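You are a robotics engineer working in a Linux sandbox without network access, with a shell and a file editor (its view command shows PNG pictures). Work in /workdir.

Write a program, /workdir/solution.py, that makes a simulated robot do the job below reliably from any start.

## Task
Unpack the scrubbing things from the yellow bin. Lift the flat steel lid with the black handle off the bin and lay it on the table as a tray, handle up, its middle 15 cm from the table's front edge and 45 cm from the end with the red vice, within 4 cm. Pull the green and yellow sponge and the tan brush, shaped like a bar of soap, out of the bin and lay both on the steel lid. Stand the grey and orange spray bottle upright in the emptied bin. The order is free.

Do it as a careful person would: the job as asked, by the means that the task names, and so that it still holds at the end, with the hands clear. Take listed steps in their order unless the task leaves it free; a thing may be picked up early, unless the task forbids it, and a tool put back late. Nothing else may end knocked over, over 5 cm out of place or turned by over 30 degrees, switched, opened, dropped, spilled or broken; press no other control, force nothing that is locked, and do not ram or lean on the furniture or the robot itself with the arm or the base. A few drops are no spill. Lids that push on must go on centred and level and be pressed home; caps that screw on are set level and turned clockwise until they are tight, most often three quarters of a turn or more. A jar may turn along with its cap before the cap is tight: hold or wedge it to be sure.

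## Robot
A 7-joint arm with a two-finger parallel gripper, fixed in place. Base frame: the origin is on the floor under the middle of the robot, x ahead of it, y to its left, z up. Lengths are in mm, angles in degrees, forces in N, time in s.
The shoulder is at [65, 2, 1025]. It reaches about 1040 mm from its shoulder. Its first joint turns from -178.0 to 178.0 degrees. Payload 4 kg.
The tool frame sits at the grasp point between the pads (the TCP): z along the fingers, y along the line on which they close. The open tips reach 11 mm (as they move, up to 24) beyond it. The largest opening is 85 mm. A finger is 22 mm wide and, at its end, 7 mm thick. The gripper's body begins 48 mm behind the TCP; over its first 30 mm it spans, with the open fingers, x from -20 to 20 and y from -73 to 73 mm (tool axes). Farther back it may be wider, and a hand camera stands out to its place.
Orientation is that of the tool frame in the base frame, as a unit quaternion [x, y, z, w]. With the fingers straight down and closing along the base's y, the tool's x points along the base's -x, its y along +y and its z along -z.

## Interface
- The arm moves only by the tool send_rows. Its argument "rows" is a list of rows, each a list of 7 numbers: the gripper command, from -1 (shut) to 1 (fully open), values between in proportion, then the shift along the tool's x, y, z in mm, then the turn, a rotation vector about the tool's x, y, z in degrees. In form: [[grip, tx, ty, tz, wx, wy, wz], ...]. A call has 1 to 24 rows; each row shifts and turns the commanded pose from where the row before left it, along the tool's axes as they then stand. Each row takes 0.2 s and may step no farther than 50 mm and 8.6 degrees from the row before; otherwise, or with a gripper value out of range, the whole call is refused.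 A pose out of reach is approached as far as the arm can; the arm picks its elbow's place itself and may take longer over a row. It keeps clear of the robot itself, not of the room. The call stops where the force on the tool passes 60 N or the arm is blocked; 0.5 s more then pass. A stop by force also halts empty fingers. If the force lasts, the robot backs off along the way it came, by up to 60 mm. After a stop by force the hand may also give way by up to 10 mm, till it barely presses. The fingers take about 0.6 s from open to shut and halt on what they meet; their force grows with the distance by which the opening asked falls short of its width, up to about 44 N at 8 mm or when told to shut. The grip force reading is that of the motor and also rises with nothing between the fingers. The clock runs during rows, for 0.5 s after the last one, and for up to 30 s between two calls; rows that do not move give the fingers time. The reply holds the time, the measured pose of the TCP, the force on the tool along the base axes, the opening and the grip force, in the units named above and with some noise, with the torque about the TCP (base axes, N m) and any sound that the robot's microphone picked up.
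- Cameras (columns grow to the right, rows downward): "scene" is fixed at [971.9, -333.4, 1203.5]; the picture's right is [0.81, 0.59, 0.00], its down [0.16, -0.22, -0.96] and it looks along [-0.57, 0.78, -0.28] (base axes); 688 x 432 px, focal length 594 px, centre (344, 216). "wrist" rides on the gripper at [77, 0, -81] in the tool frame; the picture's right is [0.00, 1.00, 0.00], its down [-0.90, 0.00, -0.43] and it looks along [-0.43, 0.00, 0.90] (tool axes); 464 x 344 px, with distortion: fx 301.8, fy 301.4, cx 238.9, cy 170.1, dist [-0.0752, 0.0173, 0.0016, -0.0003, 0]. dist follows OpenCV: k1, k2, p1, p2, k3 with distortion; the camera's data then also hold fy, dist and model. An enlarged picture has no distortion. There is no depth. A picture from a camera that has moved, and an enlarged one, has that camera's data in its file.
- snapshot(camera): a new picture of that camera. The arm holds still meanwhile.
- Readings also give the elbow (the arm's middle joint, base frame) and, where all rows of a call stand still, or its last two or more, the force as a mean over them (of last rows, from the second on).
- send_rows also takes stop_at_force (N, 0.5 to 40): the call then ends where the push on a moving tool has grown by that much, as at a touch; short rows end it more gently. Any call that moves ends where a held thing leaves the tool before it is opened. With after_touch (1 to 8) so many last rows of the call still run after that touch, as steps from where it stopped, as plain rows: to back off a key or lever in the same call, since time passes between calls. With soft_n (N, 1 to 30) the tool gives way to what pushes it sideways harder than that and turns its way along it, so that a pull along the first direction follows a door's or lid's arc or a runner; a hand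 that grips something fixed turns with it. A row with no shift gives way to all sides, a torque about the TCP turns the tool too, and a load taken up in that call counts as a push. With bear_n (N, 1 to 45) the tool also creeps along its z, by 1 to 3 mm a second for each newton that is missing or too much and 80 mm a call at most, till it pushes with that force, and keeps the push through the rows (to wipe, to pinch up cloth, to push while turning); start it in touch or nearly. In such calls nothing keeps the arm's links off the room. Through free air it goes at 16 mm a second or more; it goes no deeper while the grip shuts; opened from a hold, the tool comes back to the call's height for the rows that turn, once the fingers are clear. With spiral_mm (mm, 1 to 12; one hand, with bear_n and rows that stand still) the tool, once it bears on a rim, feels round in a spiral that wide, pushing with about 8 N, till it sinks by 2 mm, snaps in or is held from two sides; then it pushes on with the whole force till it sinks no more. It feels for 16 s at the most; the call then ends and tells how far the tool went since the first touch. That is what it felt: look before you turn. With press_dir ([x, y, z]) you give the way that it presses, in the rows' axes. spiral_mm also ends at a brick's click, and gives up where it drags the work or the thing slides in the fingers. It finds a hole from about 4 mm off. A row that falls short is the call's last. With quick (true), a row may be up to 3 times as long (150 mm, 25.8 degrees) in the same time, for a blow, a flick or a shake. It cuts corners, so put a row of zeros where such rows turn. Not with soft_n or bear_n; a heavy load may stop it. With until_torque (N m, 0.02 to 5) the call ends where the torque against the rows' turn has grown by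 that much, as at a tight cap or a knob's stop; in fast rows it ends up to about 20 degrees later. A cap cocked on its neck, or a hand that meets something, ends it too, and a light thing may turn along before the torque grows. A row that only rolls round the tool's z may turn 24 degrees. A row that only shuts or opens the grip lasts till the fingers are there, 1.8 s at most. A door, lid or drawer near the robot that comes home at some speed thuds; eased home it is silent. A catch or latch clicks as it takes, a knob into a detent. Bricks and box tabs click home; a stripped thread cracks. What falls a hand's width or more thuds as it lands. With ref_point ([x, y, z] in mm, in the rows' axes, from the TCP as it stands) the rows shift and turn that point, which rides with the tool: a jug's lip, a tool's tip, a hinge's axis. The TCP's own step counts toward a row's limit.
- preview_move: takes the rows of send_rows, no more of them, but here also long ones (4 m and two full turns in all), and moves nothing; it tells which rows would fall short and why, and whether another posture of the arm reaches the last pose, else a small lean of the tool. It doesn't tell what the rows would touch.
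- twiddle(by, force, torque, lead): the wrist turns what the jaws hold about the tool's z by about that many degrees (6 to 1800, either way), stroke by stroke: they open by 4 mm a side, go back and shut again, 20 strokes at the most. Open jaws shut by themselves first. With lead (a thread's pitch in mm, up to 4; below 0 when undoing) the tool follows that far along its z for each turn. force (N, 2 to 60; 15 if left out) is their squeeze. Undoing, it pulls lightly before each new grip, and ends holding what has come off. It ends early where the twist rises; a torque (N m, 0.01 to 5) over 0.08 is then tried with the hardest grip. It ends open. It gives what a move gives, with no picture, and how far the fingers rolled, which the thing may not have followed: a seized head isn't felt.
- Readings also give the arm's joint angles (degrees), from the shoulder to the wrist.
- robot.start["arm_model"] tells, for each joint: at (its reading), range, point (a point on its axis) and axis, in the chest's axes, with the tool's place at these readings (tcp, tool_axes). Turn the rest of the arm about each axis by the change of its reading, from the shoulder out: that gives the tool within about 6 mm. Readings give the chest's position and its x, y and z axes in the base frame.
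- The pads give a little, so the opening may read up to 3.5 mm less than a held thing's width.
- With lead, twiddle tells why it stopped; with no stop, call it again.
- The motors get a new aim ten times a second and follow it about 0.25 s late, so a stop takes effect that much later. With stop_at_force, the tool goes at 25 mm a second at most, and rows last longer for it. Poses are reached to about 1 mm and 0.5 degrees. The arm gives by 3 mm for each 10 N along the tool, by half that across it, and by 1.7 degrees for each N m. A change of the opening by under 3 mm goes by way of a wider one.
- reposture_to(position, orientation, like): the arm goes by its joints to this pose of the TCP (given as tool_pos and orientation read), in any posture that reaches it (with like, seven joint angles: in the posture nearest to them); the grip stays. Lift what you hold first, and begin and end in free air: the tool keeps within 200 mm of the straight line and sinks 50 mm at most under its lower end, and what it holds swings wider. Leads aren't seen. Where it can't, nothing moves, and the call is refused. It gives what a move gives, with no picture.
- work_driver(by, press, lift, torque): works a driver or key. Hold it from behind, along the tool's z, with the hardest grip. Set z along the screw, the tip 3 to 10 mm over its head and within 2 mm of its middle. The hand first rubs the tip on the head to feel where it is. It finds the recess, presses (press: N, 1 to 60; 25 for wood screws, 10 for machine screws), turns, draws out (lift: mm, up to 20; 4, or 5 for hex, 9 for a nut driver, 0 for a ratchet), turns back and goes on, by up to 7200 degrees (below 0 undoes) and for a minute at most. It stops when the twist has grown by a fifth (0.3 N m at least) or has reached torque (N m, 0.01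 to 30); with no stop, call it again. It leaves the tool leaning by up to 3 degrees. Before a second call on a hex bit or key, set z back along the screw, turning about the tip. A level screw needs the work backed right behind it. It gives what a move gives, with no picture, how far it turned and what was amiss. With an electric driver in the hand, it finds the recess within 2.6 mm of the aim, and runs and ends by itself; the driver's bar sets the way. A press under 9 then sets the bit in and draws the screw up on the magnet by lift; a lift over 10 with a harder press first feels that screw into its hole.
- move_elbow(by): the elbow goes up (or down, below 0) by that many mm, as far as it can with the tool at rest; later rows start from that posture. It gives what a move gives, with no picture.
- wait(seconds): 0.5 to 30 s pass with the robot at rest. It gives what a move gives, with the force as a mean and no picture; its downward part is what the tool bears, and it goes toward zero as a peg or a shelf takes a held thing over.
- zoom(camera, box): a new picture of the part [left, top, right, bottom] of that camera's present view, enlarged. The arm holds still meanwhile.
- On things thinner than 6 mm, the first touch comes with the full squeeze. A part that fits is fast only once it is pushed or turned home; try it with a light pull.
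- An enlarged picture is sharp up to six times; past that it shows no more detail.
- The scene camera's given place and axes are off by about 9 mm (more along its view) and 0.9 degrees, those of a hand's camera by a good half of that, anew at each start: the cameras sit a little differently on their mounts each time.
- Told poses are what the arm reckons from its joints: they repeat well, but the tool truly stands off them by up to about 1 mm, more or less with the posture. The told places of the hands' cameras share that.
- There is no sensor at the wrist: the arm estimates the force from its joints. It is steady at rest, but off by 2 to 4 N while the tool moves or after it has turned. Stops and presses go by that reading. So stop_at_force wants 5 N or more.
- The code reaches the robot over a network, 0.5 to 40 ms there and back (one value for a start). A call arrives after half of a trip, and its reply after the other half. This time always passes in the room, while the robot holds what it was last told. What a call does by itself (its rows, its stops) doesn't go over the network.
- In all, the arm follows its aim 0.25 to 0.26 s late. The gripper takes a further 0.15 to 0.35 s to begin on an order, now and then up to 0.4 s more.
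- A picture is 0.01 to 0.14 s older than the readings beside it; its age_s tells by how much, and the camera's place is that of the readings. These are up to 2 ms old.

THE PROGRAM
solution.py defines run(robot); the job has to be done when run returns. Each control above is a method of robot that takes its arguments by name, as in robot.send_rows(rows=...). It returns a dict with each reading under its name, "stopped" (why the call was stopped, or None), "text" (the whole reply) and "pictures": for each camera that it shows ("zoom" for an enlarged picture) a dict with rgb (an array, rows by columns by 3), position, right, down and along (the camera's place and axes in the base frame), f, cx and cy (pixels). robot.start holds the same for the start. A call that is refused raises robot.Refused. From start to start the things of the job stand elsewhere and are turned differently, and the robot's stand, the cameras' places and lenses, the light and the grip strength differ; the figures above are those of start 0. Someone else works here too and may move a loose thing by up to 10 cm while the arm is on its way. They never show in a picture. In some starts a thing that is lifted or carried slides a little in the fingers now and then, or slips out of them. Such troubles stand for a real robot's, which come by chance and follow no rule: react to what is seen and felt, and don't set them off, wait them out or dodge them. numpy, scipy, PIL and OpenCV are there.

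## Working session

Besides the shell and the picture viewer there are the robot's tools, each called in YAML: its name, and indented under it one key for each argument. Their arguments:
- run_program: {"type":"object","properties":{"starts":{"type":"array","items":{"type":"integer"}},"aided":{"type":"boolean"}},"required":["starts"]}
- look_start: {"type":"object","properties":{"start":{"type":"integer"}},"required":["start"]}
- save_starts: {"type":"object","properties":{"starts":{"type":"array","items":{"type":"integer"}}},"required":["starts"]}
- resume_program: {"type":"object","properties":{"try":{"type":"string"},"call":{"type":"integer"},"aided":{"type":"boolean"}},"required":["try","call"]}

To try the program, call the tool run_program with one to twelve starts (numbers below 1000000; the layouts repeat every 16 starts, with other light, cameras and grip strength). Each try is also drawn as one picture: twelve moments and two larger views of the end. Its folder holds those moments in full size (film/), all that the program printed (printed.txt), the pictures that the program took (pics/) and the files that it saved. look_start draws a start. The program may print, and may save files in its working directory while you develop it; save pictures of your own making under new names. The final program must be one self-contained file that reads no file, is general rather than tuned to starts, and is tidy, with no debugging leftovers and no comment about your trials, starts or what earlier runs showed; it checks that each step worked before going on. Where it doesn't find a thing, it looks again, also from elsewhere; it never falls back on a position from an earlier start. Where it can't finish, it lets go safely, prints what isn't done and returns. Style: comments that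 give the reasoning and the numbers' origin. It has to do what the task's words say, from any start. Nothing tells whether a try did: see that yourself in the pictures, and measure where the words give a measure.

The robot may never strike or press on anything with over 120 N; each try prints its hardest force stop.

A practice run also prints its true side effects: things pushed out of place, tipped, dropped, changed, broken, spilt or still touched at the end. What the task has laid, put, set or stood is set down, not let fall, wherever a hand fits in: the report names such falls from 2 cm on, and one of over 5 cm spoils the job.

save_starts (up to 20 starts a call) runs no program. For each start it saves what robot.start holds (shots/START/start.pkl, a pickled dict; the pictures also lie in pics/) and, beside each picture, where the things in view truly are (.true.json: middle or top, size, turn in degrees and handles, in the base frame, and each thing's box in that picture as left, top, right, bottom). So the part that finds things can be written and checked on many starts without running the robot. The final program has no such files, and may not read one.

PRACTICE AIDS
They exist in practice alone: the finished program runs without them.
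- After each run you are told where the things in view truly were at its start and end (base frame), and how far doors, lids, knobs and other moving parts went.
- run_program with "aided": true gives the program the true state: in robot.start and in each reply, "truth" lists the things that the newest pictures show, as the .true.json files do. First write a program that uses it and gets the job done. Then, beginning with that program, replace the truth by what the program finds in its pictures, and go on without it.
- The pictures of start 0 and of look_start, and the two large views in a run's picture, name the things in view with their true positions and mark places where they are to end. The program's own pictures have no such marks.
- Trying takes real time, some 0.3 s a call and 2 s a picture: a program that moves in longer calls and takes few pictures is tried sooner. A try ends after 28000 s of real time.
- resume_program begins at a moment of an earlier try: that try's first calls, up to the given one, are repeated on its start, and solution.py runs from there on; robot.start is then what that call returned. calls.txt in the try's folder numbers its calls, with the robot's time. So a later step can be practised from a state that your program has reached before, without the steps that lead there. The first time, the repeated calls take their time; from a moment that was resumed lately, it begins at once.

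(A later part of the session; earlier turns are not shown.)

View /workdir/tmp/a.png

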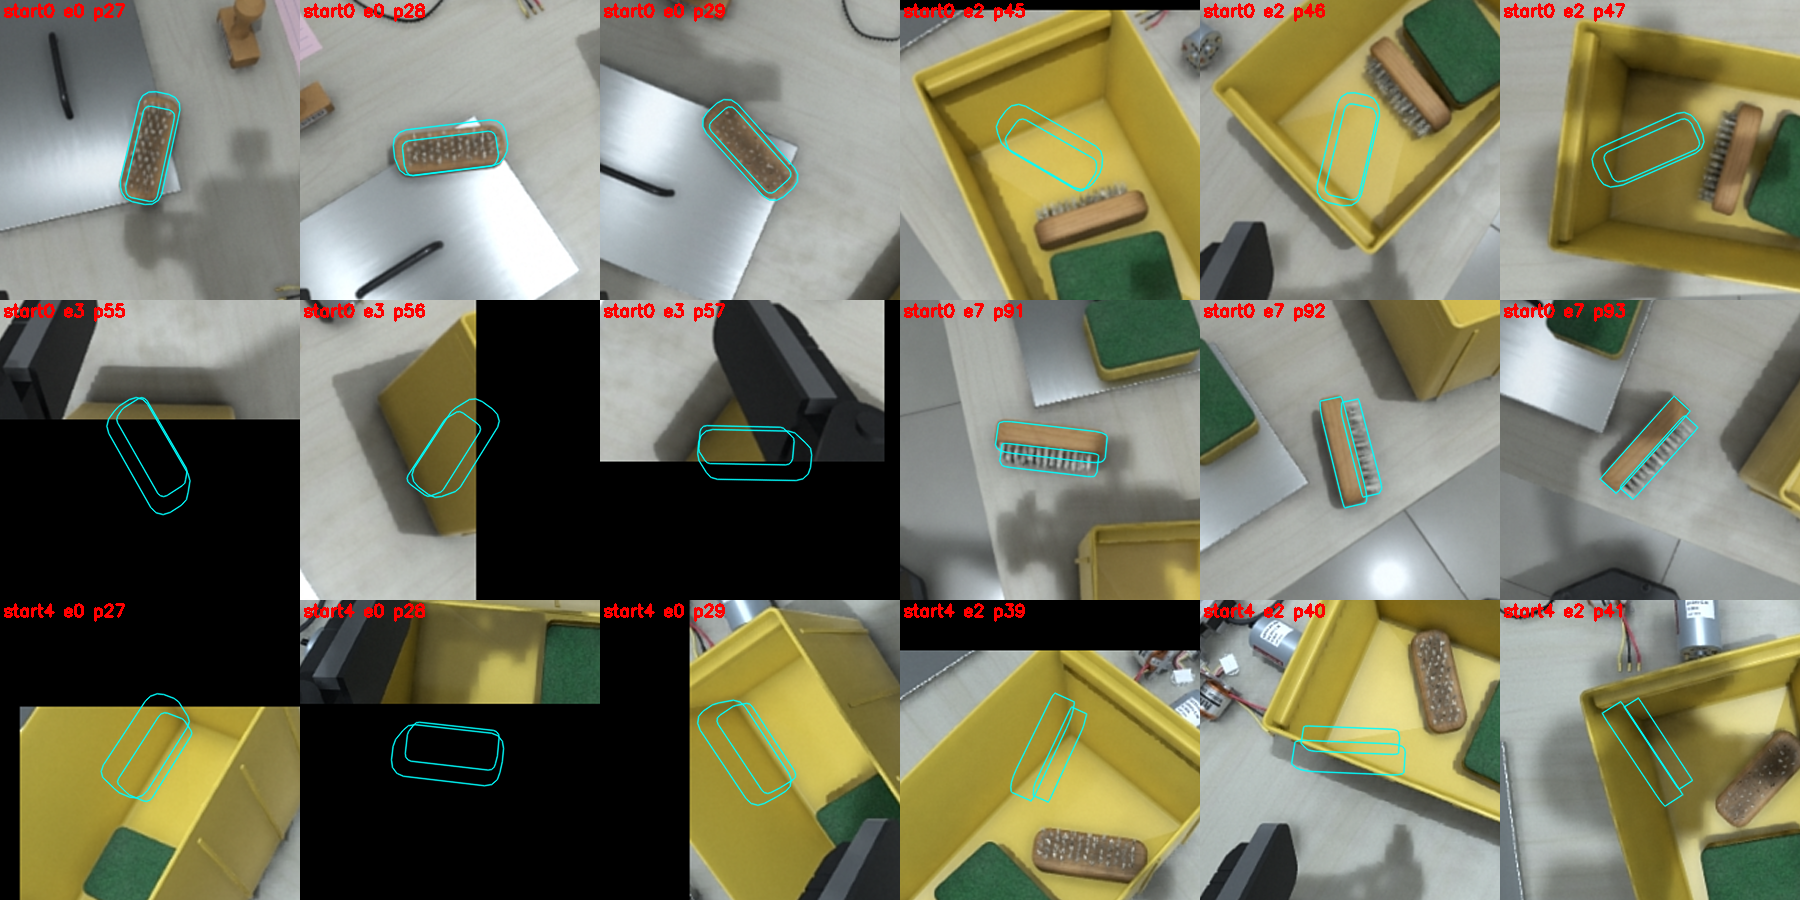

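```bash
cd /workdir; ls; ls dev tmp runs | head -120; wc -l dev/main.py; cat dev/build.sh dev/tail.py dev/ev.sh
```

```text
dev
pics
runs
shots
solution.py
start0
tmp
dev:
a1.py
base.py
build.sh
drop.py
e1.py
e2.py
e3.py
ev.sh
main.py
main_013.py
main_014.py
mont.py
p1.py
sh.py
sum.py
t1.py
tail.py
v1.py

runs:
002_start1
003_start0
004_start0
005_start7
006_start0
007_start0
008_start1
008_start2
008_start3
008_start4
008_start5
008_start6
009_start1
010_start1
011_start0
011_start8
012_start0
012_start1
012_start4
012_start8
013_start1
013_start10
013_start2
013_start3
013_start5
013_start6
013_start7
013_start9
014_start11
014_start12
014_start13
014_start14
014_start15
014_start18
014_start2
014_start26
015_start0
015_start4
016_start0
016_start4

tmp:
a.png
b.png
c.py
col.py
col2.py
crop.py
e10.py
e11.py
e12.py
e13.py
e14.py
e15.py
e16.py
ed.py
ed1.py
ed2.py
ex.py
g.py
g0.png
g1.png
g2.png
g3.png
h.py
m16.py
o1.txt
o2.txt
pl.py
pl2.py
pl3.py
r2.py
rect.py
t.py
t2.py
t3.py
t4.py
t5.py
t6.py
w.py
1399 dev/main.py
#!/bin/bash
cd /workdir
if [ "$1" = clean ]; then cp dev/main.py solution.py; else cat dev/main.py dev/tail.py > solution.py; fi
if [ "$1" = drop ]; then echo "SEED = $2; DROPS = dict($3)" >> solution.py; cat dev/drop.py >> solution.py; fi
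python3 -c "import ast;ast.parse(open('/workdir/solution.py').read())" && wc -l solution.py


# ======================= development logging (not part of the final program)
import pickle, sys, time, traceback
_run = run
TN = {'lid': 'bath lid', 'brush': 'parts brush', 'bottle': 'degreaser spray', 'bin': 'parts bin', 'sponge': 'sponge'}
class Spy:
    def __init__(s, robot):
        s.r = robot; s.start = robot.start; s.Refused = robot.Refused; s.truth = {}; s.exams = []; s.log = []; s.n = 0; s.last = robot.start; s.note(robot.start)
    def note(s, r):
        for t in r.get('truth') or []:
            old = s.truth.get(t['name']); s.truth[t['name']] = t
            if old and t['name'] in TN.values() and (np.abs(np.subtract(old['centre'], t['centre'])).max() > 1 or old.get('tilt') != t.get('tilt')):
                print('      truth', t['name'], old['centre'], '->', t['centre'], t.get('yaw'), t.get('tilt'), 'rel', np.round(np.subtract(t['centre'], s.last['tool_pos'])))
    def who(s): return '/'.join(f.name for f in traceback.extract_stack()[:-2] if f.name not in ('_run_module_as_main', '_run_code', 'survey', 'in_place', 'close_look', 'transfer', 'run', '<module>', 'work', 'send', 'move', 'go', 'inner', 'picture', 'searches', 'one_round', '<genexpr>', 'get_to', 'views', '<lambda>'))[-60:]
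    def send_rows(s, **k):
        r = s.last = s.r.send_rows(**k); s.n += 1
        print('  #%d t=%.1f' % (s.n, r['time_s']), s.who(), r['tool_pos'], 'F', r['contact_force'], 'w', r['gripper_width'], r['finger_force'], np.round(r['joint angles']).astype(int), r['stopped'] or '', r.get('sound') or r.get('sounds') or '')
        s.note(r); return r
    def move_elbow(s, **k):
        r = s.last = s.r.move_elbow(**k); s.n += 1
        print('  #%d ELBOW' % s.n, r['tool_pos'], np.round(r['joint angles']).astype(int), r['stopped'] or ''); s.note(r); return r
    def reposture_to(s, **k):
        try: r = s.last = s.r.reposture_to(**k)
        except s.Refused as e: print('  REFUSED', e); raise
        s.n += 1; print('  #%d REPOSTURE' % s.n, r['tool_pos'], np.round(r['joint angles']).astype(int), r['stopped'] or ''); s.note(r); return r
    def snapshot(s, **k):
        r = s.r.snapshot(**k); s.n += 1; s.note(r)
        print('  #%d pic %d' % (s.n, len(s.log)), s.who())
        s.log.append(dict(name=str(len(s.log)), who=s.who(), pic=r['pictures'][k['camera']], last={a: v for a, v in s.last.items() if a not in ('pictures', 'truth')}, truth=dict(s.truth)))
        return r
def fp(p): return p and '(%.0f %.0f z%.0f y%.0f p%.0f r%.0f)' % (*p.xy, *p[1:])
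def _trace(name, show):
    f = globals()[name]
    def inner(*a, **k):
        r = f(*a, **k); show(a, k, r); return r
    globals()[name] = inner
def run(robot):
    real = sys.stdout; sys.stdout = open('out.txt', 'w', buffering=1); np.set_printoptions(precision=1, suppress=True, linewidth=200)
    spy = Spy(robot); jobs = []
    def loc(a, k, r):
        t = spy.truth.get(TN[a[0]])
        print('    locate', a[0], a[2], '%.2f' % r[0], r[1] and fp(r[1]), 'true', t and (t['centre'], t.get('yaw')))
    _trace('locate', loc)
    _trace('settle', lambda a, k, r: a[3:] == ((4, 2, 1),) and print('    still %.2f' % r[0], to_local(a[1], np.r_[r[1].xy, a[1].z]), round(float(r[1].yaw - a[1].yaw), 1)))
    _trace('fit_plate', lambda a, k, r: len(a[2]) > 7 and print('    calibrate %.2f' % r[0], r[1], np.array2string(r[2], precision=2)))
    _trace('refine', lambda a, k, r: (k or a[3:] == (True,)) and print('    free', a[0], '%.2f' % r[0], fp(r[1])))
    _ex = Job.examine
    def examine(self, name, rough):
        n = len(spy.log); r = _ex(self, name, rough); t = spy.truth.get(TN[name]); spy.exams.append((name, rough, n, len(spy.log), dict(self.at)))
        print('EXAM', name, fp(rough), r and fp(self.at[name]), 'true', t and (*map(int, t['centre']), t.get('yaw'), t.get('tilt')))
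        return r
    Job.examine = examine
    _move = Arm.move
    def move(self, goal, *a, **k):
        r = _move(self, goal, *a, **k); q = self.pose
        if not r and (distance(goal.p, q.p) > 5 or abs(wrap(np.subtract(goal[1:], q[1:]))).max() > 2.5): print('  SHORT', goal.p, np.array(goal[1:]), q.p, np.array(q[1:]), np.round(self.state['joint angles']), self.state['text'].split('elbow')[-1][22:260].replace('\n', ' '))
        return r
    Arm.move = move
    _te = table_edge
    _trace('table_edge', lambda a, k, r: len(a[4]) < 40 and print('    end edge', r))
    _trace('front_edge', lambda a, k, r: print('    front edge', r))
    init = Job.__init__
    def inner(self, r): init(self, r); jobs.append(self)
    Job.__init__ = inner
    try: _run(spy)
    except Exception: traceback.print_exc(file=sys.stdout)
    finally:
        j = jobs[0]; T = spy.truth
        g = np.array(T['vice jaw']['centre'][:2]) + (361, -148) if 'vice jaw' in T else np.array(T['table front strip']['top'][:2]) + (-290, 318) if 'table front strip' in T else None
        print('GOAL', j.goal and j.goal.xy, 'true', g)
        pickle.dump(dict(exams=[(n, tuple(r), a, b, {k: tuple(v) for k, v in at.items()}) for n, r, a, b, at in spy.exams], log=spy.log, cast=j.cast, mount=j.mount, scene=robot.start['pictures']['scene']), open('log.pkl', 'wb'))
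        sys.stdout = real
        print(''.join(l[:110].rstrip() + '\n' for l in open('out.txt') if not l.startswith(('  ', 'EXAM', 'DROP')))[-200:])
#!/bin/bash
for r in /workdir/runs/$1*; do echo == $(basename $r) $(grep -c SHORT $r/out.txt) short, $(grep -c drag_clear/open_to $r/out.txt) drag-opens; grep -E '^(DROP|EXAM|Looking|Stopped|Trace|HARN|Not in|Done|[A-Za-z]*Error)|REFUSED' $r/out.txt | sed 's/ Pose.*//; s/Looking again: /  > /; s/^EXAM \([a-z]*\) ([^)]*)/  E \1/; s/Done.*/Done/' | grep -v 'left the fingers' | cut -c1-130 | uniq | head -${2:-40}; done
```

```bash
cd /workdir; sed -n 1,470p dev/main.py
```

```text
"""Unpack the yellow bin: lid onto the table, brush and sponge onto the lid, bottle into the bin.

The work goes in rounds.  Each round looks at the things afresh and moves the first one that
is not where it belongs, so the same look checks the step before and notices whatever has
slipped or been moved.  Lengths are in mm, angles in degrees, forces in N.
"""
from collections import Counter, namedtuple
from contextlib import suppress
from itertools import product, takewhile

import cv2
import numpy as np
from scipy.optimize import least_squares, minimize
from scipy.spatial.transform import Rotation

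UP = np.array([0., 0., 1.])
TABLE = 760                      # height of the table top
RIM, FLOOR = 125, 4              # heights of the bin's rim and of its inner floor
FROM_FRONT, FROM_END = 150, 450  # where the task wants the lid's middle

# Where a thing is: its middle on the plan, the height of its lowest point, the heading of its x axis and,
# if it has fallen, how it is tipped about its y and x axes.
Place = namedtuple('Place', 'xy z yaw pitch roll', defaults=(0, 0))
# A tool pose: the TCP, the heading of the tool's x, the fingers' lean toward it, their roll about it.
Pose = namedtuple('Pose', 'p yaw lean roll', defaults=(0,))
# An obstacle: an upright column on a rectangle.
Block = namedtuple('Block', 'xy yaw length width top')


class Setback(Exception):
    """A step did not go as planned; the things have to be looked at again."""


# ---------------------------------------------------------------- geometry

def wrap(angle):
    return (angle + 180) % 360 - 180


def heading(angle):
    return np.array([np.cos(np.radians(angle)), np.sin(np.radians(angle))])


def bearing(vector):
    return np.degrees(np.arctan2(vector[1], vector[0]))


def distance(a, b):
    return np.linalg.norm(np.subtract(a, b))


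def spin(yaw):
    c, s = heading(yaw)
    return np.array([[c, -s, 0], [s, c, 0], [0, 0, 1]])


def to_world(place, points):
    return np.asarray(points) @ spin(place.yaw).T + (*place.xy, place.z)


def to_local(place, points):
    return (np.asarray(points) - (*place.xy, place.z)) @ spin(place.yaw)


def tool_axes(pose):
    (c, s), (a, b) = heading(pose.roll), heading(pose.lean)
    return spin(pose.yaw) @ np.array([[a, 0, b], [-s * b, -c, s * a], [c * b, -s, -c * a]])


def pose_of(p, axes):
    return Pose(p, wrap(bearing(axes[:, 1]) + 90), bearing((-axes[2, 2], axes[2, 0])),
                -np.degrees(np.arcsin(np.clip(axes[2, 1], -1, 1))))


def on_tool(pose, points):
    return pose.p + np.asarray(points) @ tool_axes(pose).T


def raised(pose, by):
    return pose._replace(p=pose.p + by * UP)


def backed(pose, by):
    return pose._replace(p=on_tool(pose, (0, 0, -by)))


def polyline(corners, step=6):
    corners = np.array(corners, float)
    return np.vstack([np.linspace(a, b, int(distance(a, b) / step) + 2) for a, b in zip(corners, corners[1:])])


def prism(x0, x1, width, z0, z1, radius=0, y=0):
    """The corners of an upright box whose standing edges are rounded."""
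    arc = radius * np.array([heading(a) for a in range(0, 360, 30)])
    plan = np.vstack([(x, y + side * (width / 2 - radius)) + arc
                      for x in (x0 + radius, x1 - radius) for side in (-1, 1)])
    plan = cv2.convexHull(plan.astype('f4'))[:, 0]
    return np.vstack([np.c_[plan, np.full(len(plan), z)] for z in (z0, z1)])


def gaps(points, block):
    """How far each point is from the block; below 0 inside it."""
    out = abs((points[..., :2] - block.xy) @ spin(block.yaw)[:2, :2]) - (block.length / 2, block.width / 2)
    x, y, z = out[..., 0], out[..., 1], points[..., 2] - block.top
    outside = np.sqrt(np.maximum(x, 0) ** 2 + np.maximum(y, 0) ** 2 + np.maximum(z, 0) ** 2)
    return outside + np.minimum(np.maximum(np.maximum(x, y), z), 0)


def clearances(points, blocks):
    return np.array([gaps(points, block).min() for block in blocks] or [1e3])


# ---------------------------------------------------------------- the things and the hand

# size:    length, width and height of what it stands on and takes up
# columns: its solid parts, as (x, y, length, width, height)
# body:    its bulk, as a convex solid
# parts:   its coloured parts, as convex solids
# marks:   colour, x and z of the spots from which a search starts
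# period:  the turn after which it looks the same
# sure:    the outline agreement (1 is perfect) from which a match is believed
# All sizes are the things' own, in their own axes.
Thing = namedtuple('Thing', 'size columns body parts marks period sure')
THINGS = {
    'lid': Thing((262, 168, 3), [(0, 0, 262, 168, 3), (0, 0, 86, 10, 31)], prism(-131, 131, 168, 0, 3),
                 [('black', prism(-38, 38, 9, 22, 30, 4)), ('black', prism(-44, -34, 9, 3, 25, 4)),
                  ('black', prism(34, 44, 9, 3, 25, 4))], [('black', 0, 22)], 180, 0.6),
    # x points to the low front wall; the back wall has a ledge that juts inward.
    'bin': Thing((235, 150, RIM), [(0, 73, 235, 4, RIM), (0, -73, 235, 4, RIM), (114, 68, 5, 14, RIM),
                                   (114, -68, 5, 14, RIM), (-109, 0, 17, 150, RIM), (114, 0, 7, 150, 69)],
                 prism(-118, 117, 150, 0, RIM),
                 [('yellow', prism(-113, 115, 144, 0, 69)), ('yellow', prism(-118, -101, 148, 69, RIM)),
                  ('yellow', prism(-118, 117, 4, 69, RIM, y=72)), ('yellow', prism(-118, 117, 4, 69, RIM, y=-72))],
                 [('yellow', 0, 100)], 360, 0.5),
    'brush': Thing((95, 36, 34), [(0, 0, 95, 36, 34)], prism(-47, 47, 36, 0, 34, 12),
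                   [('tan', prism(-47, 47, 35, 15, 33, 12)), ('bristly', prism(-41, 41, 28, 1, 15, 6))],
                   [('tan', 0, 24)], 180, 0.55),
    'sponge': Thing((90, 60, 32), [(0, 0, 90, 60, 32)], prism(-45, 45, 60, 0, 32, 8),
                    [('green', prism(-45, 45, 60, 25, 31, 8)), ('yellow', prism(-45, 45, 60, 0, 25, 8))],
                    [('green', 0, 28), ('yellow', 0, 12)], 180, 0.5),
    # The origin is on the neck's axis and x points along the nozzle.  Parts: collar, nozzle,
    # trigger, head, shoulder.
    'bottle': Thing((86, 52, 225), [(0, 0, 86, 52, 125), (9, 0, 96, 34, 225)], prism(-43, 43, 52, 0, 88, 25),
                    [('orange', prism(-17, 17, 34, 163, 183, 16)), ('orange', prism(42, 56, 17, 203, 221)),
                     ('orange', prism(35, 43, 10, 160, 196)),
                     ('white', np.vstack([prism(-38, 30, 24, 195, 212, 3), prism(-28, 42, 24, 203, 224, 3)])),
                     ('grey', np.vstack([prism(-41, 41, 51, 73, 88, 25), prism(-14, 14, 28, 140, 145, 13)]))],
                    [('orange', 49, 215), ('orange', 0, 173)], 360, 0.25),
}
HULLS = {name: np.vstack([thing.body] + [points for _, points in thing.parts]) for name, thing in THINGS.items()}
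SCRUBBERS = ('brush', 'sponge')
ORDER = ('lid', *SCRUBBERS, 'bottle')
# The (pitch, roll) from which the search for a fallen thing starts; a fit makes up the 25 degrees between them.
TIPS = {'bin': [(0, 0)], 'lid': list(product((-35, 0, 35), (-45, 0, 45))),
        'bottle': list(product((-60, -30, 0, 30, 60), range(-90, 91, 30))),
        **dict.fromkeys(SCRUBBERS, list(product((-45, 0, 45), (0, 90, 180, -90))))}

# How each is held: the opening on the way to it, the opening asked when shut, the least and the most that the
# opening reads with it in the grip.  The pads give by up to 3.5 mm, and the sponge is squeezed by a quarter.
Grip = namedtuple('Grip', 'open shut least most')
GRIPS = {'lid': Grip(45, 0, 4, 14), 'brush': Grip(52, 0, 28, 41), 'sponge': Grip(76, 38, 30, 63),
         'bottle': Grip(70, 0, 19, 36)}


def tipped(place):
    return bool(place.pitch or place.roll)


def frame(name, place):
    """The thing's origin and axes."""
    (a, b), (c, s) = heading(place.pitch), heading(place.roll)
    axes = spin(place.yaw) @ np.array([[a, b * s, b * c], [0, c, -s], [-b, a * s, a * c]])
    x, y = place.xy - axes[:2, 2] * THINGS[name].size[2] / 2
    return np.array([x, y, place.z - (HULLS[name] @ axes[2]).min()]), axes


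def on_thing(name, place, points):
    origin, axes = frame(name, place)
    return origin + np.asarray(points) @ axes.T


def anchored(name, mark, point, *angles):
    """The place in which the thing, turned by those angles, has its mark at the point."""
    shift = point - on_thing(name, Place(np.zeros(2), 0, *angles), mark)
    return Place(shift[:2], shift[2], *angles)


def flattened(place):
    """The place with the thing lying on its nearest flat side."""
    return place._replace(pitch=0, roll=wrap(90 * round(place.roll / 90)))


def moved(name, pose, old, new):
    """Where a hand that holds the thing goes with it from the old place to the new."""
    (start, before), (end, after) = frame(name, old), frame(name, new)
    turn = after @ before.T
    return pose_of(end + turn @ (pose.p - start), turn @ tool_axes(pose))


def bounds(name, place):
    """The block that the thing takes up."""
    if not tipped(place):
        return Block(place.xy, place.yaw, *THINGS[name].size[:2], place.z + THINGS[name].size[2])
    points = to_local(place, on_thing(name, place, HULLS[name]))
    low, high = points.min(0), points.max(0)
    return Block(to_world(place, (low + high) / 2)[:2], place.yaw, *(high - low)[:2], place.z + high[2])


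def columns(name, place):
    if tipped(place):
        return [bounds(name, place)]
    return [Block(to_world(place, (x, y, 0))[:2], place.yaw, length, width, place.z + height)
            for x, y, length, width, height in THINGS[name].columns]


def footprint(name, place):
    block = bounds(name, place)
    x, y = block.length / 2, block.width / 2
    corners = [(x, y, 0), (x, -y, 0), (-x, -y, 0), (-x, y, 0), (x, y, 0)]
    return to_world(place._replace(xy=block.xy), polyline(corners, 10))


def as_held(name, place, grasp):
    """The place into which the closing pads bring a light thing: square to them and midway between them."""
    if name not in SCRUBBERS:
        return place
    along = heading(grasp.yaw)
    return Place(grasp.p[:2] + along * ((place.xy - grasp.p[:2]) @ along), place.z,
                 place.yaw + wrap(2 * (grasp.yaw - place.yaw)) / 2, place.pitch, flattened(place).roll)


def grip_for(name, place):
    """A thing that has fallen is less well known, and may show the fingers another side."""
    grip = GRIPS[name]
    if not tipped(place):
        return grip
    if name not in SCRUBBERS:
        return grip._replace(open=54, most=grip.most + 8)
    share = bounds(name, flattened(place)).width / THINGS[name].size[1]
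    return Grip(min(85, bounds(name, place).width + 24), grip.shut * share, grip.least * share, grip.most + 8)


def inset(points, name, place):
    """How far the outermost of the points lies inside that thing's outline on the plan."""
    return (np.array(THINGS[name].size[:2]) / 2 - abs(to_local(place, points)[..., :2])).min()


def tip_reach(opening):
    """The tips stand 11 mm past the TCP when open and swing out to 24 mm as they shut."""
    return 24 - 13 * (opening / 85) ** 2.4


def tips_at(point, opening, *angles):
    """The pose that has the fingertips centred over the point, and their lowest corner level with it."""
    pose, reach = Pose(np.zeros(3), *angles), tip_reach(opening)
    tips = on_tool(pose, np.array(list(product((-11, 11), (-opening / 2 - 7, opening / 2 + 7), [reach]))))
    return pose._replace(p=point - np.r_[tips.mean(0)[:2], tips[:, 2].min()])


def hand_points(opening):
    """Points on the hand's skin, in tool axes: fingers, knuckles, camera and other fittings, wrist."""
    tip, half = tip_reach(opening), opening / 2
    finger = polyline([(half, tip), (half + 7, tip), (half + 13, tip - 20), (half + 13, tip - 36)])
    knuckles = polyline([(half + 13, tip - 36), (half + 31, tip - 42), (68, -78), (68, -88)])
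    fittings = [(13, [(38, -112), (66, -91), (90, -80), (99, -104)]), (18, [(-36, -82), (-56, -82), (-56, -122)]),
                (45, [(38, -140), (76, -140), (76, -165)])]
    points = [(x, y, z) for x in (-11, 0, 11) for y, z in finger]
    points += [(x, y, z) for x in (-18, 0, 18) for y, z in knuckles]
    points += [(x, y, z) for y, outline in fittings for x, z in polyline(outline)]
    points += [(*heading(a) * (39 if z > -170 else 47), z) for z in range(-100, -320, -35) for a in range(0, 181, 30)]
    return np.vstack([points, np.multiply(points, (1, -1, 1))])


def finger_solids(opening):
    """Convex solids that enclose, with 4 mm to spare, what the wrist camera sees of the fingers."""
    tip, half = tip_reach(opening) + 4, opening / 2 - 4
    finger = [(half, tip), (half + 15, tip), (half + 21, tip - 24), (half + 21, tip - 46), (half, tip - 46)]
    knuckle = [(half, tip - 38), (half + 39, tip - 40), (72, -70), (8, -70)]
    return [np.array([(x, side * y, z) for x in (-depth, depth) for y, z in outline])
            for side in (-1, 1) for depth, outline in ((15, finger), (22, knuckle))]


# ---------------------------------------------------------------- seeing

# Hue, its spread, least and most saturation, once the table top is balanced to grey.  The brush
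# has a hue of about 31, the bottle's plastic 35 and the bin 46; the limits lie halfway between.
COLOURS = {'yellow': (54, 15.5, 0.2, 2), 'tan': (26, 12, 0.16, 0.64), 'orange': (28, 13, 0.42, 2),
           'green': (135, 45, 0.2, 2), 'red': (0, 14, 0.42, 2)}


def tint(pixels):
    """The usual tint of those pixels that are neither dark nor washed out."""
    pixels = pixels.reshape(-1, 3).astype(float)
    pixels = pixels[(pixels.min(1) > 50) & (pixels.max(1) < 245)]
    return np.median(pixels / pixels[:, 1:2], axis=0)


class Picture:
    """A picture with its camera's geometry, and a mask of the pixels that show the work freely."""

    def __init__(self, shot, cast, mount=np.zeros(6)):
        self.raw = shot['rgb']
        self.told = np.array(shot['position']), np.array([shot['right'], shot['down'], shot['along']]).T
        self.lens = np.array([[shot['f'], 0, shot['cx']], [0, shot.get('fy', shot['f']), shot['cy']], [0, 0, 1.]])
        self.dist = np.array(shot.get('dist', np.zeros(5)), float)
        self.free = np.ones(self.raw.shape[:2], 'f4')
        self.balance(cast)
        self.remount(mount)

    def balance(self, cast):
        self.rgb, self.maps = (self.raw / cast / 255).astype('f4'), {}

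    def remount(self, mount):
        """Correct the told camera pose by a shift and a turn in the camera's own axes."""
        p, axes = self.told
        self.p = p + axes @ mount[:3]
        self.axes = axes @ Rotation.from_rotvec(mount[3:], degrees=True).as_matrix()

    def project(self, points):
        q = (points - self.p) @ self.axes
        # The lens model holds near the picture only; points far off it are just kept outside.
        x, y = (np.clip(q[..., i] / np.maximum(q[..., 2], 1), -1.6, 1.6) for i in (0, 1))
        k1, k2, p1, p2, k3 = self.dist
        r = x * x + y * y
        gain = 1 + r * (k1 + r * (k2 + r * k3)) + 2 * (p1 * y + p2 * x)
        return np.stack([x * gain + p2 * r, y * gain + p1 * r], -1) * self.lens.diagonal()[:2] + self.lens[:2, 2]

    def rays(self, pixels):
        flat = cv2.undistortPoints(np.array(pixels, float).reshape(-1, 1, 2), self.lens, self.dist)[:, 0]
        return np.c_[flat, np.ones(len(flat))] @ self.axes.T

    def on_plane(self, pixels, point, normal=UP):
        """Where the pixels' rays come down on the plane through the point."""
        rays = self.rays(pixels)
        return self.p + rays * ((point - self.p) @ normal) / np.minimum(rays @ normal, -1e-3)[:, None]

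    def sample(self, image, grid):
        return cv2.remap(image, self.project(grid).astype('f4'), None, cv2.INTER_LINEAR)

    def hide(self, solid):
        cv2.fillConvexPoly(self.free, cv2.convexHull(self.project(solid).astype('i4')), 0)

    def hide_walls(self, bin_place, point):
        """Hide those faces of the bin's walls that stand between the camera and the point."""
        eye, there = to_local(bin_place, [self.p, point])
        rays = self.rays(np.indices(self.free.shape)[::-1].reshape(2, -1).T) @ spin(bin_place.yaw)
        for axis, at, top in ((0, -118, RIM), (0, -98, RIM), (0, 112, 72), (1, -69, RIM), (1, 69, RIM),
                              (1, -76, RIM), (1, 76, RIM)):
            if (eye[axis] - at) * (there[axis] - at) < 0:
                far = (at - eye[axis]) / (rays[:, axis] + 1e-9)
                x, y, z = (eye + far[:, None] * rays).T
                self.free[((far > 0) & (abs(x) < 121) & (abs(y) < 78) & (z < top)).reshape(self.free.shape)] = 0

    def colour(self, name):
        """For each pixel, from -1 (surely not) to 1 (surely), whether it has that colour."""
        if name not in self.maps:
            hue, saturation, value = cv2.split(cv2.cvtColor(cv2.GaussianBlur(self.rgb, (0, 0), 0.8), cv2.COLOR_RGB2HSV))
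            red, _, blue = cv2.split(cv2.GaussianBlur(self.rgb, (0, 0), 1.2))
            # The bottle's plastic is 7 to 10 % bluer than the wood, the floor only 3 to 4 %.
            bluer = (blue - red) / (value + 0.02)
            cool = (bluer - 0.04) / 0.03
            light = value / np.percentile(value, 70)
            if name == 'black':  # thin, and much darker than what is round it
                around = cv2.morphologyEx(value, cv2.MORPH_CLOSE, np.ones((41, 41)))
                tests = [(0.6 - value / (around + 1e-3)) / 0.15, -self.colour('green')]
            elif name == 'bristly':  # light and dark within a few pixels, which a plain edge is not
                most, least = (cv2.morphologyEx(value, way, np.ones((7, 7))) for way in (cv2.MORPH_CLOSE, cv2.MORPH_OPEN))
                tests = [(cv2.blur(1 - least / (most + 1e-3), (5, 5)) - 0.09) / 0.05, -self.colour('tan')]
            elif name == 'white':
                tests = [np.maximum(cool, (self.raw.min(2) - 240.) / 8), (light - 0.58) / 0.1]
            elif name == 'grey':
                tests = [cool, (0.3 - abs(light - 0.52)) / 0.1]
            elif name == 'wood':
                tests = [-bluer / 0.06, (0.25 - saturation) / 0.05, (light - 0.35) / 0.1]
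            else:
                middle, spread, least, most = COLOURS[name]
                tests = [(spread - abs(wrap(hue - middle))) / 4, (saturation - least) / 0.08,
                         (most - saturation) / 0.08, (value - 0.06) / 0.04]
            self.maps[name] = np.clip(np.min(tests, axis=0), -1, 1).astype('f4')
        return self.maps[name]

    def blobs(self, colour, z):
        """The patches of a colour, if they lie at height z: (area in mm2, xy), the largest first."""
        count, _, stats, middles = cv2.connectedComponentsWithStats((self.colour(colour) * self.free > 0).astype('u1'))
        if count < 2:
            return []
        points = self.on_plane(middles[1:], z * UP)
        areas = stats[1:, cv2.CC_STAT_AREA] * ((points - self.p) @ self.axes[:, 2] / self.lens[0, 0]) ** 2
        return [(areas[i], points[i, :2]) for i in np.argsort(-areas) if distance(points[i], self.p) < 2500]

    def outline_match(self, name, place, band):
        """Draw the thing, and test a band of pixels on both sides of each colour's outline.

        Returns the weight that agrees less that which does not, the weight in view, and all of it.
        """
        origin, axes = frame(name, place)
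        solids = sorted(((colour, origin + points @ axes.T) for colour, points in THINGS[name].parts),
                        key=lambda solid: -distance(solid[1].mean(0), self.p))
        drawn = [(colour, self.project(points)) for colour, points in solids]
        pixels = np.vstack([points for _, points in drawn]).astype(int)
        low, high = pixels.min(0) - 2 * band, pixels.max(0) + 2 * band
        if (high < 0).any() or (low > self.free.shape[::-1]).any():
            return np.zeros(3)
        hulls = [(colour, cv2.convexHull(((points - low) * 16).astype('i4'))) for colour, points in drawn]

        def crop(image):
            return cv2.warpAffine(image, np.c_[np.eye(2), -low], tuple(high - low), flags=cv2.INTER_NEAREST)

        total, free = np.zeros(3), crop(self.free)
        for wanted in {colour for colour, _ in hulls}:
            mask = np.zeros(free.shape, 'u1')
            for colour, hull in hulls:
                cv2.fillConvexPoly(mask, hull, 255 * (colour == wanted), cv2.LINE_AA, 4)
            mask, seen = mask.astype('f4') / 255, crop(self.colour(wanted))
            weight = mask - cv2.blur(mask, (2 * band + 1, 2 * band + 1))
            # The sponge's yellow has no outline against the bin's.
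            if not (name == 'sponge' and wanted == 'yellow' and (np.minimum(weight, 0) * seen).sum() < 0):
                total += (weight * free * seen).sum(), abs(weight * free).sum(), abs(weight).sum()
        return total

    def share_in_view(self, name, place):
        _, in_view, whole = self.outline_match(name, place, 6)
        return in_view / (whole + 1)


def agreement(name, place, pictures, band=6):
    """How well the outlines agree, up to 1.  A match that is partly hidden counts for less."""
    match, in_view, whole = np.sum([picture.outline_match(name, place, band) for picture in pictures], axis=0)
    return match / (np.sqrt(in_view * whole) + 10)


def settle(name, place, pictures, steps=(8, 4, 2, 1, 0.5)):
    """Shift and turn the place, in ever smaller steps, till the outlines agree best."""
    lever = max(abs(points[:, 0]).max() for _, points in THINGS[name].parts)
    for step in steps:
        band = int(max(6, 1.5 * step))
        best = agreement(name, place, pictures, band)
        for _ in range(12):
            tries = [place._replace(xy=place.xy + step * heading(place.yaw + a)) for a in range(0, 360, 90)]
            tries += [place._replace(yaw=place.yaw + np.degrees(side * step / lever)) for side in (-1, 1)]
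            scores = [agreement(name, tried, pictures, band) for tried in tries]
            if max(scores) <= best:
                break
            best, place = max(scores), tries[np.argmax(scores)]
    return best, place


def settle_freely(name, place, pictures):
    """Let the height and the tilt vary too.  That takes pictures from several sides."""
    middle = THINGS[name].parts[0][1].mean(0)
    x = np.r_[on_thing(name, place, middle), place[2:]]

    def place_at(x):
        free = anchored(name, middle, x[:3], *x[3:])
        return free._replace(z=max(free.z, TABLE))

    for step, band in ((12, 12), (6, 6), (3, 6)):
        simplex = x + step * np.vstack([np.zeros(6), np.diag((1, 1, 1, 1, 1, 1.5))])
        fit = minimize(lambda x: -agreement(name, place_at(x), pictures, band), x, method='Nelder-Mead',
                       options=dict(initial_simplex=simplex, maxfev=150))
        x = fit.x
    return -fit.fun, place_at(np.r_[x[:3], wrap(x[3:])])


def best_first(scored):
    return sorted(scored, key=lambda entry: -entry[0])


def refine(name, place, pictures, free=False):
    """The best match near the place: (score, place)."""
```

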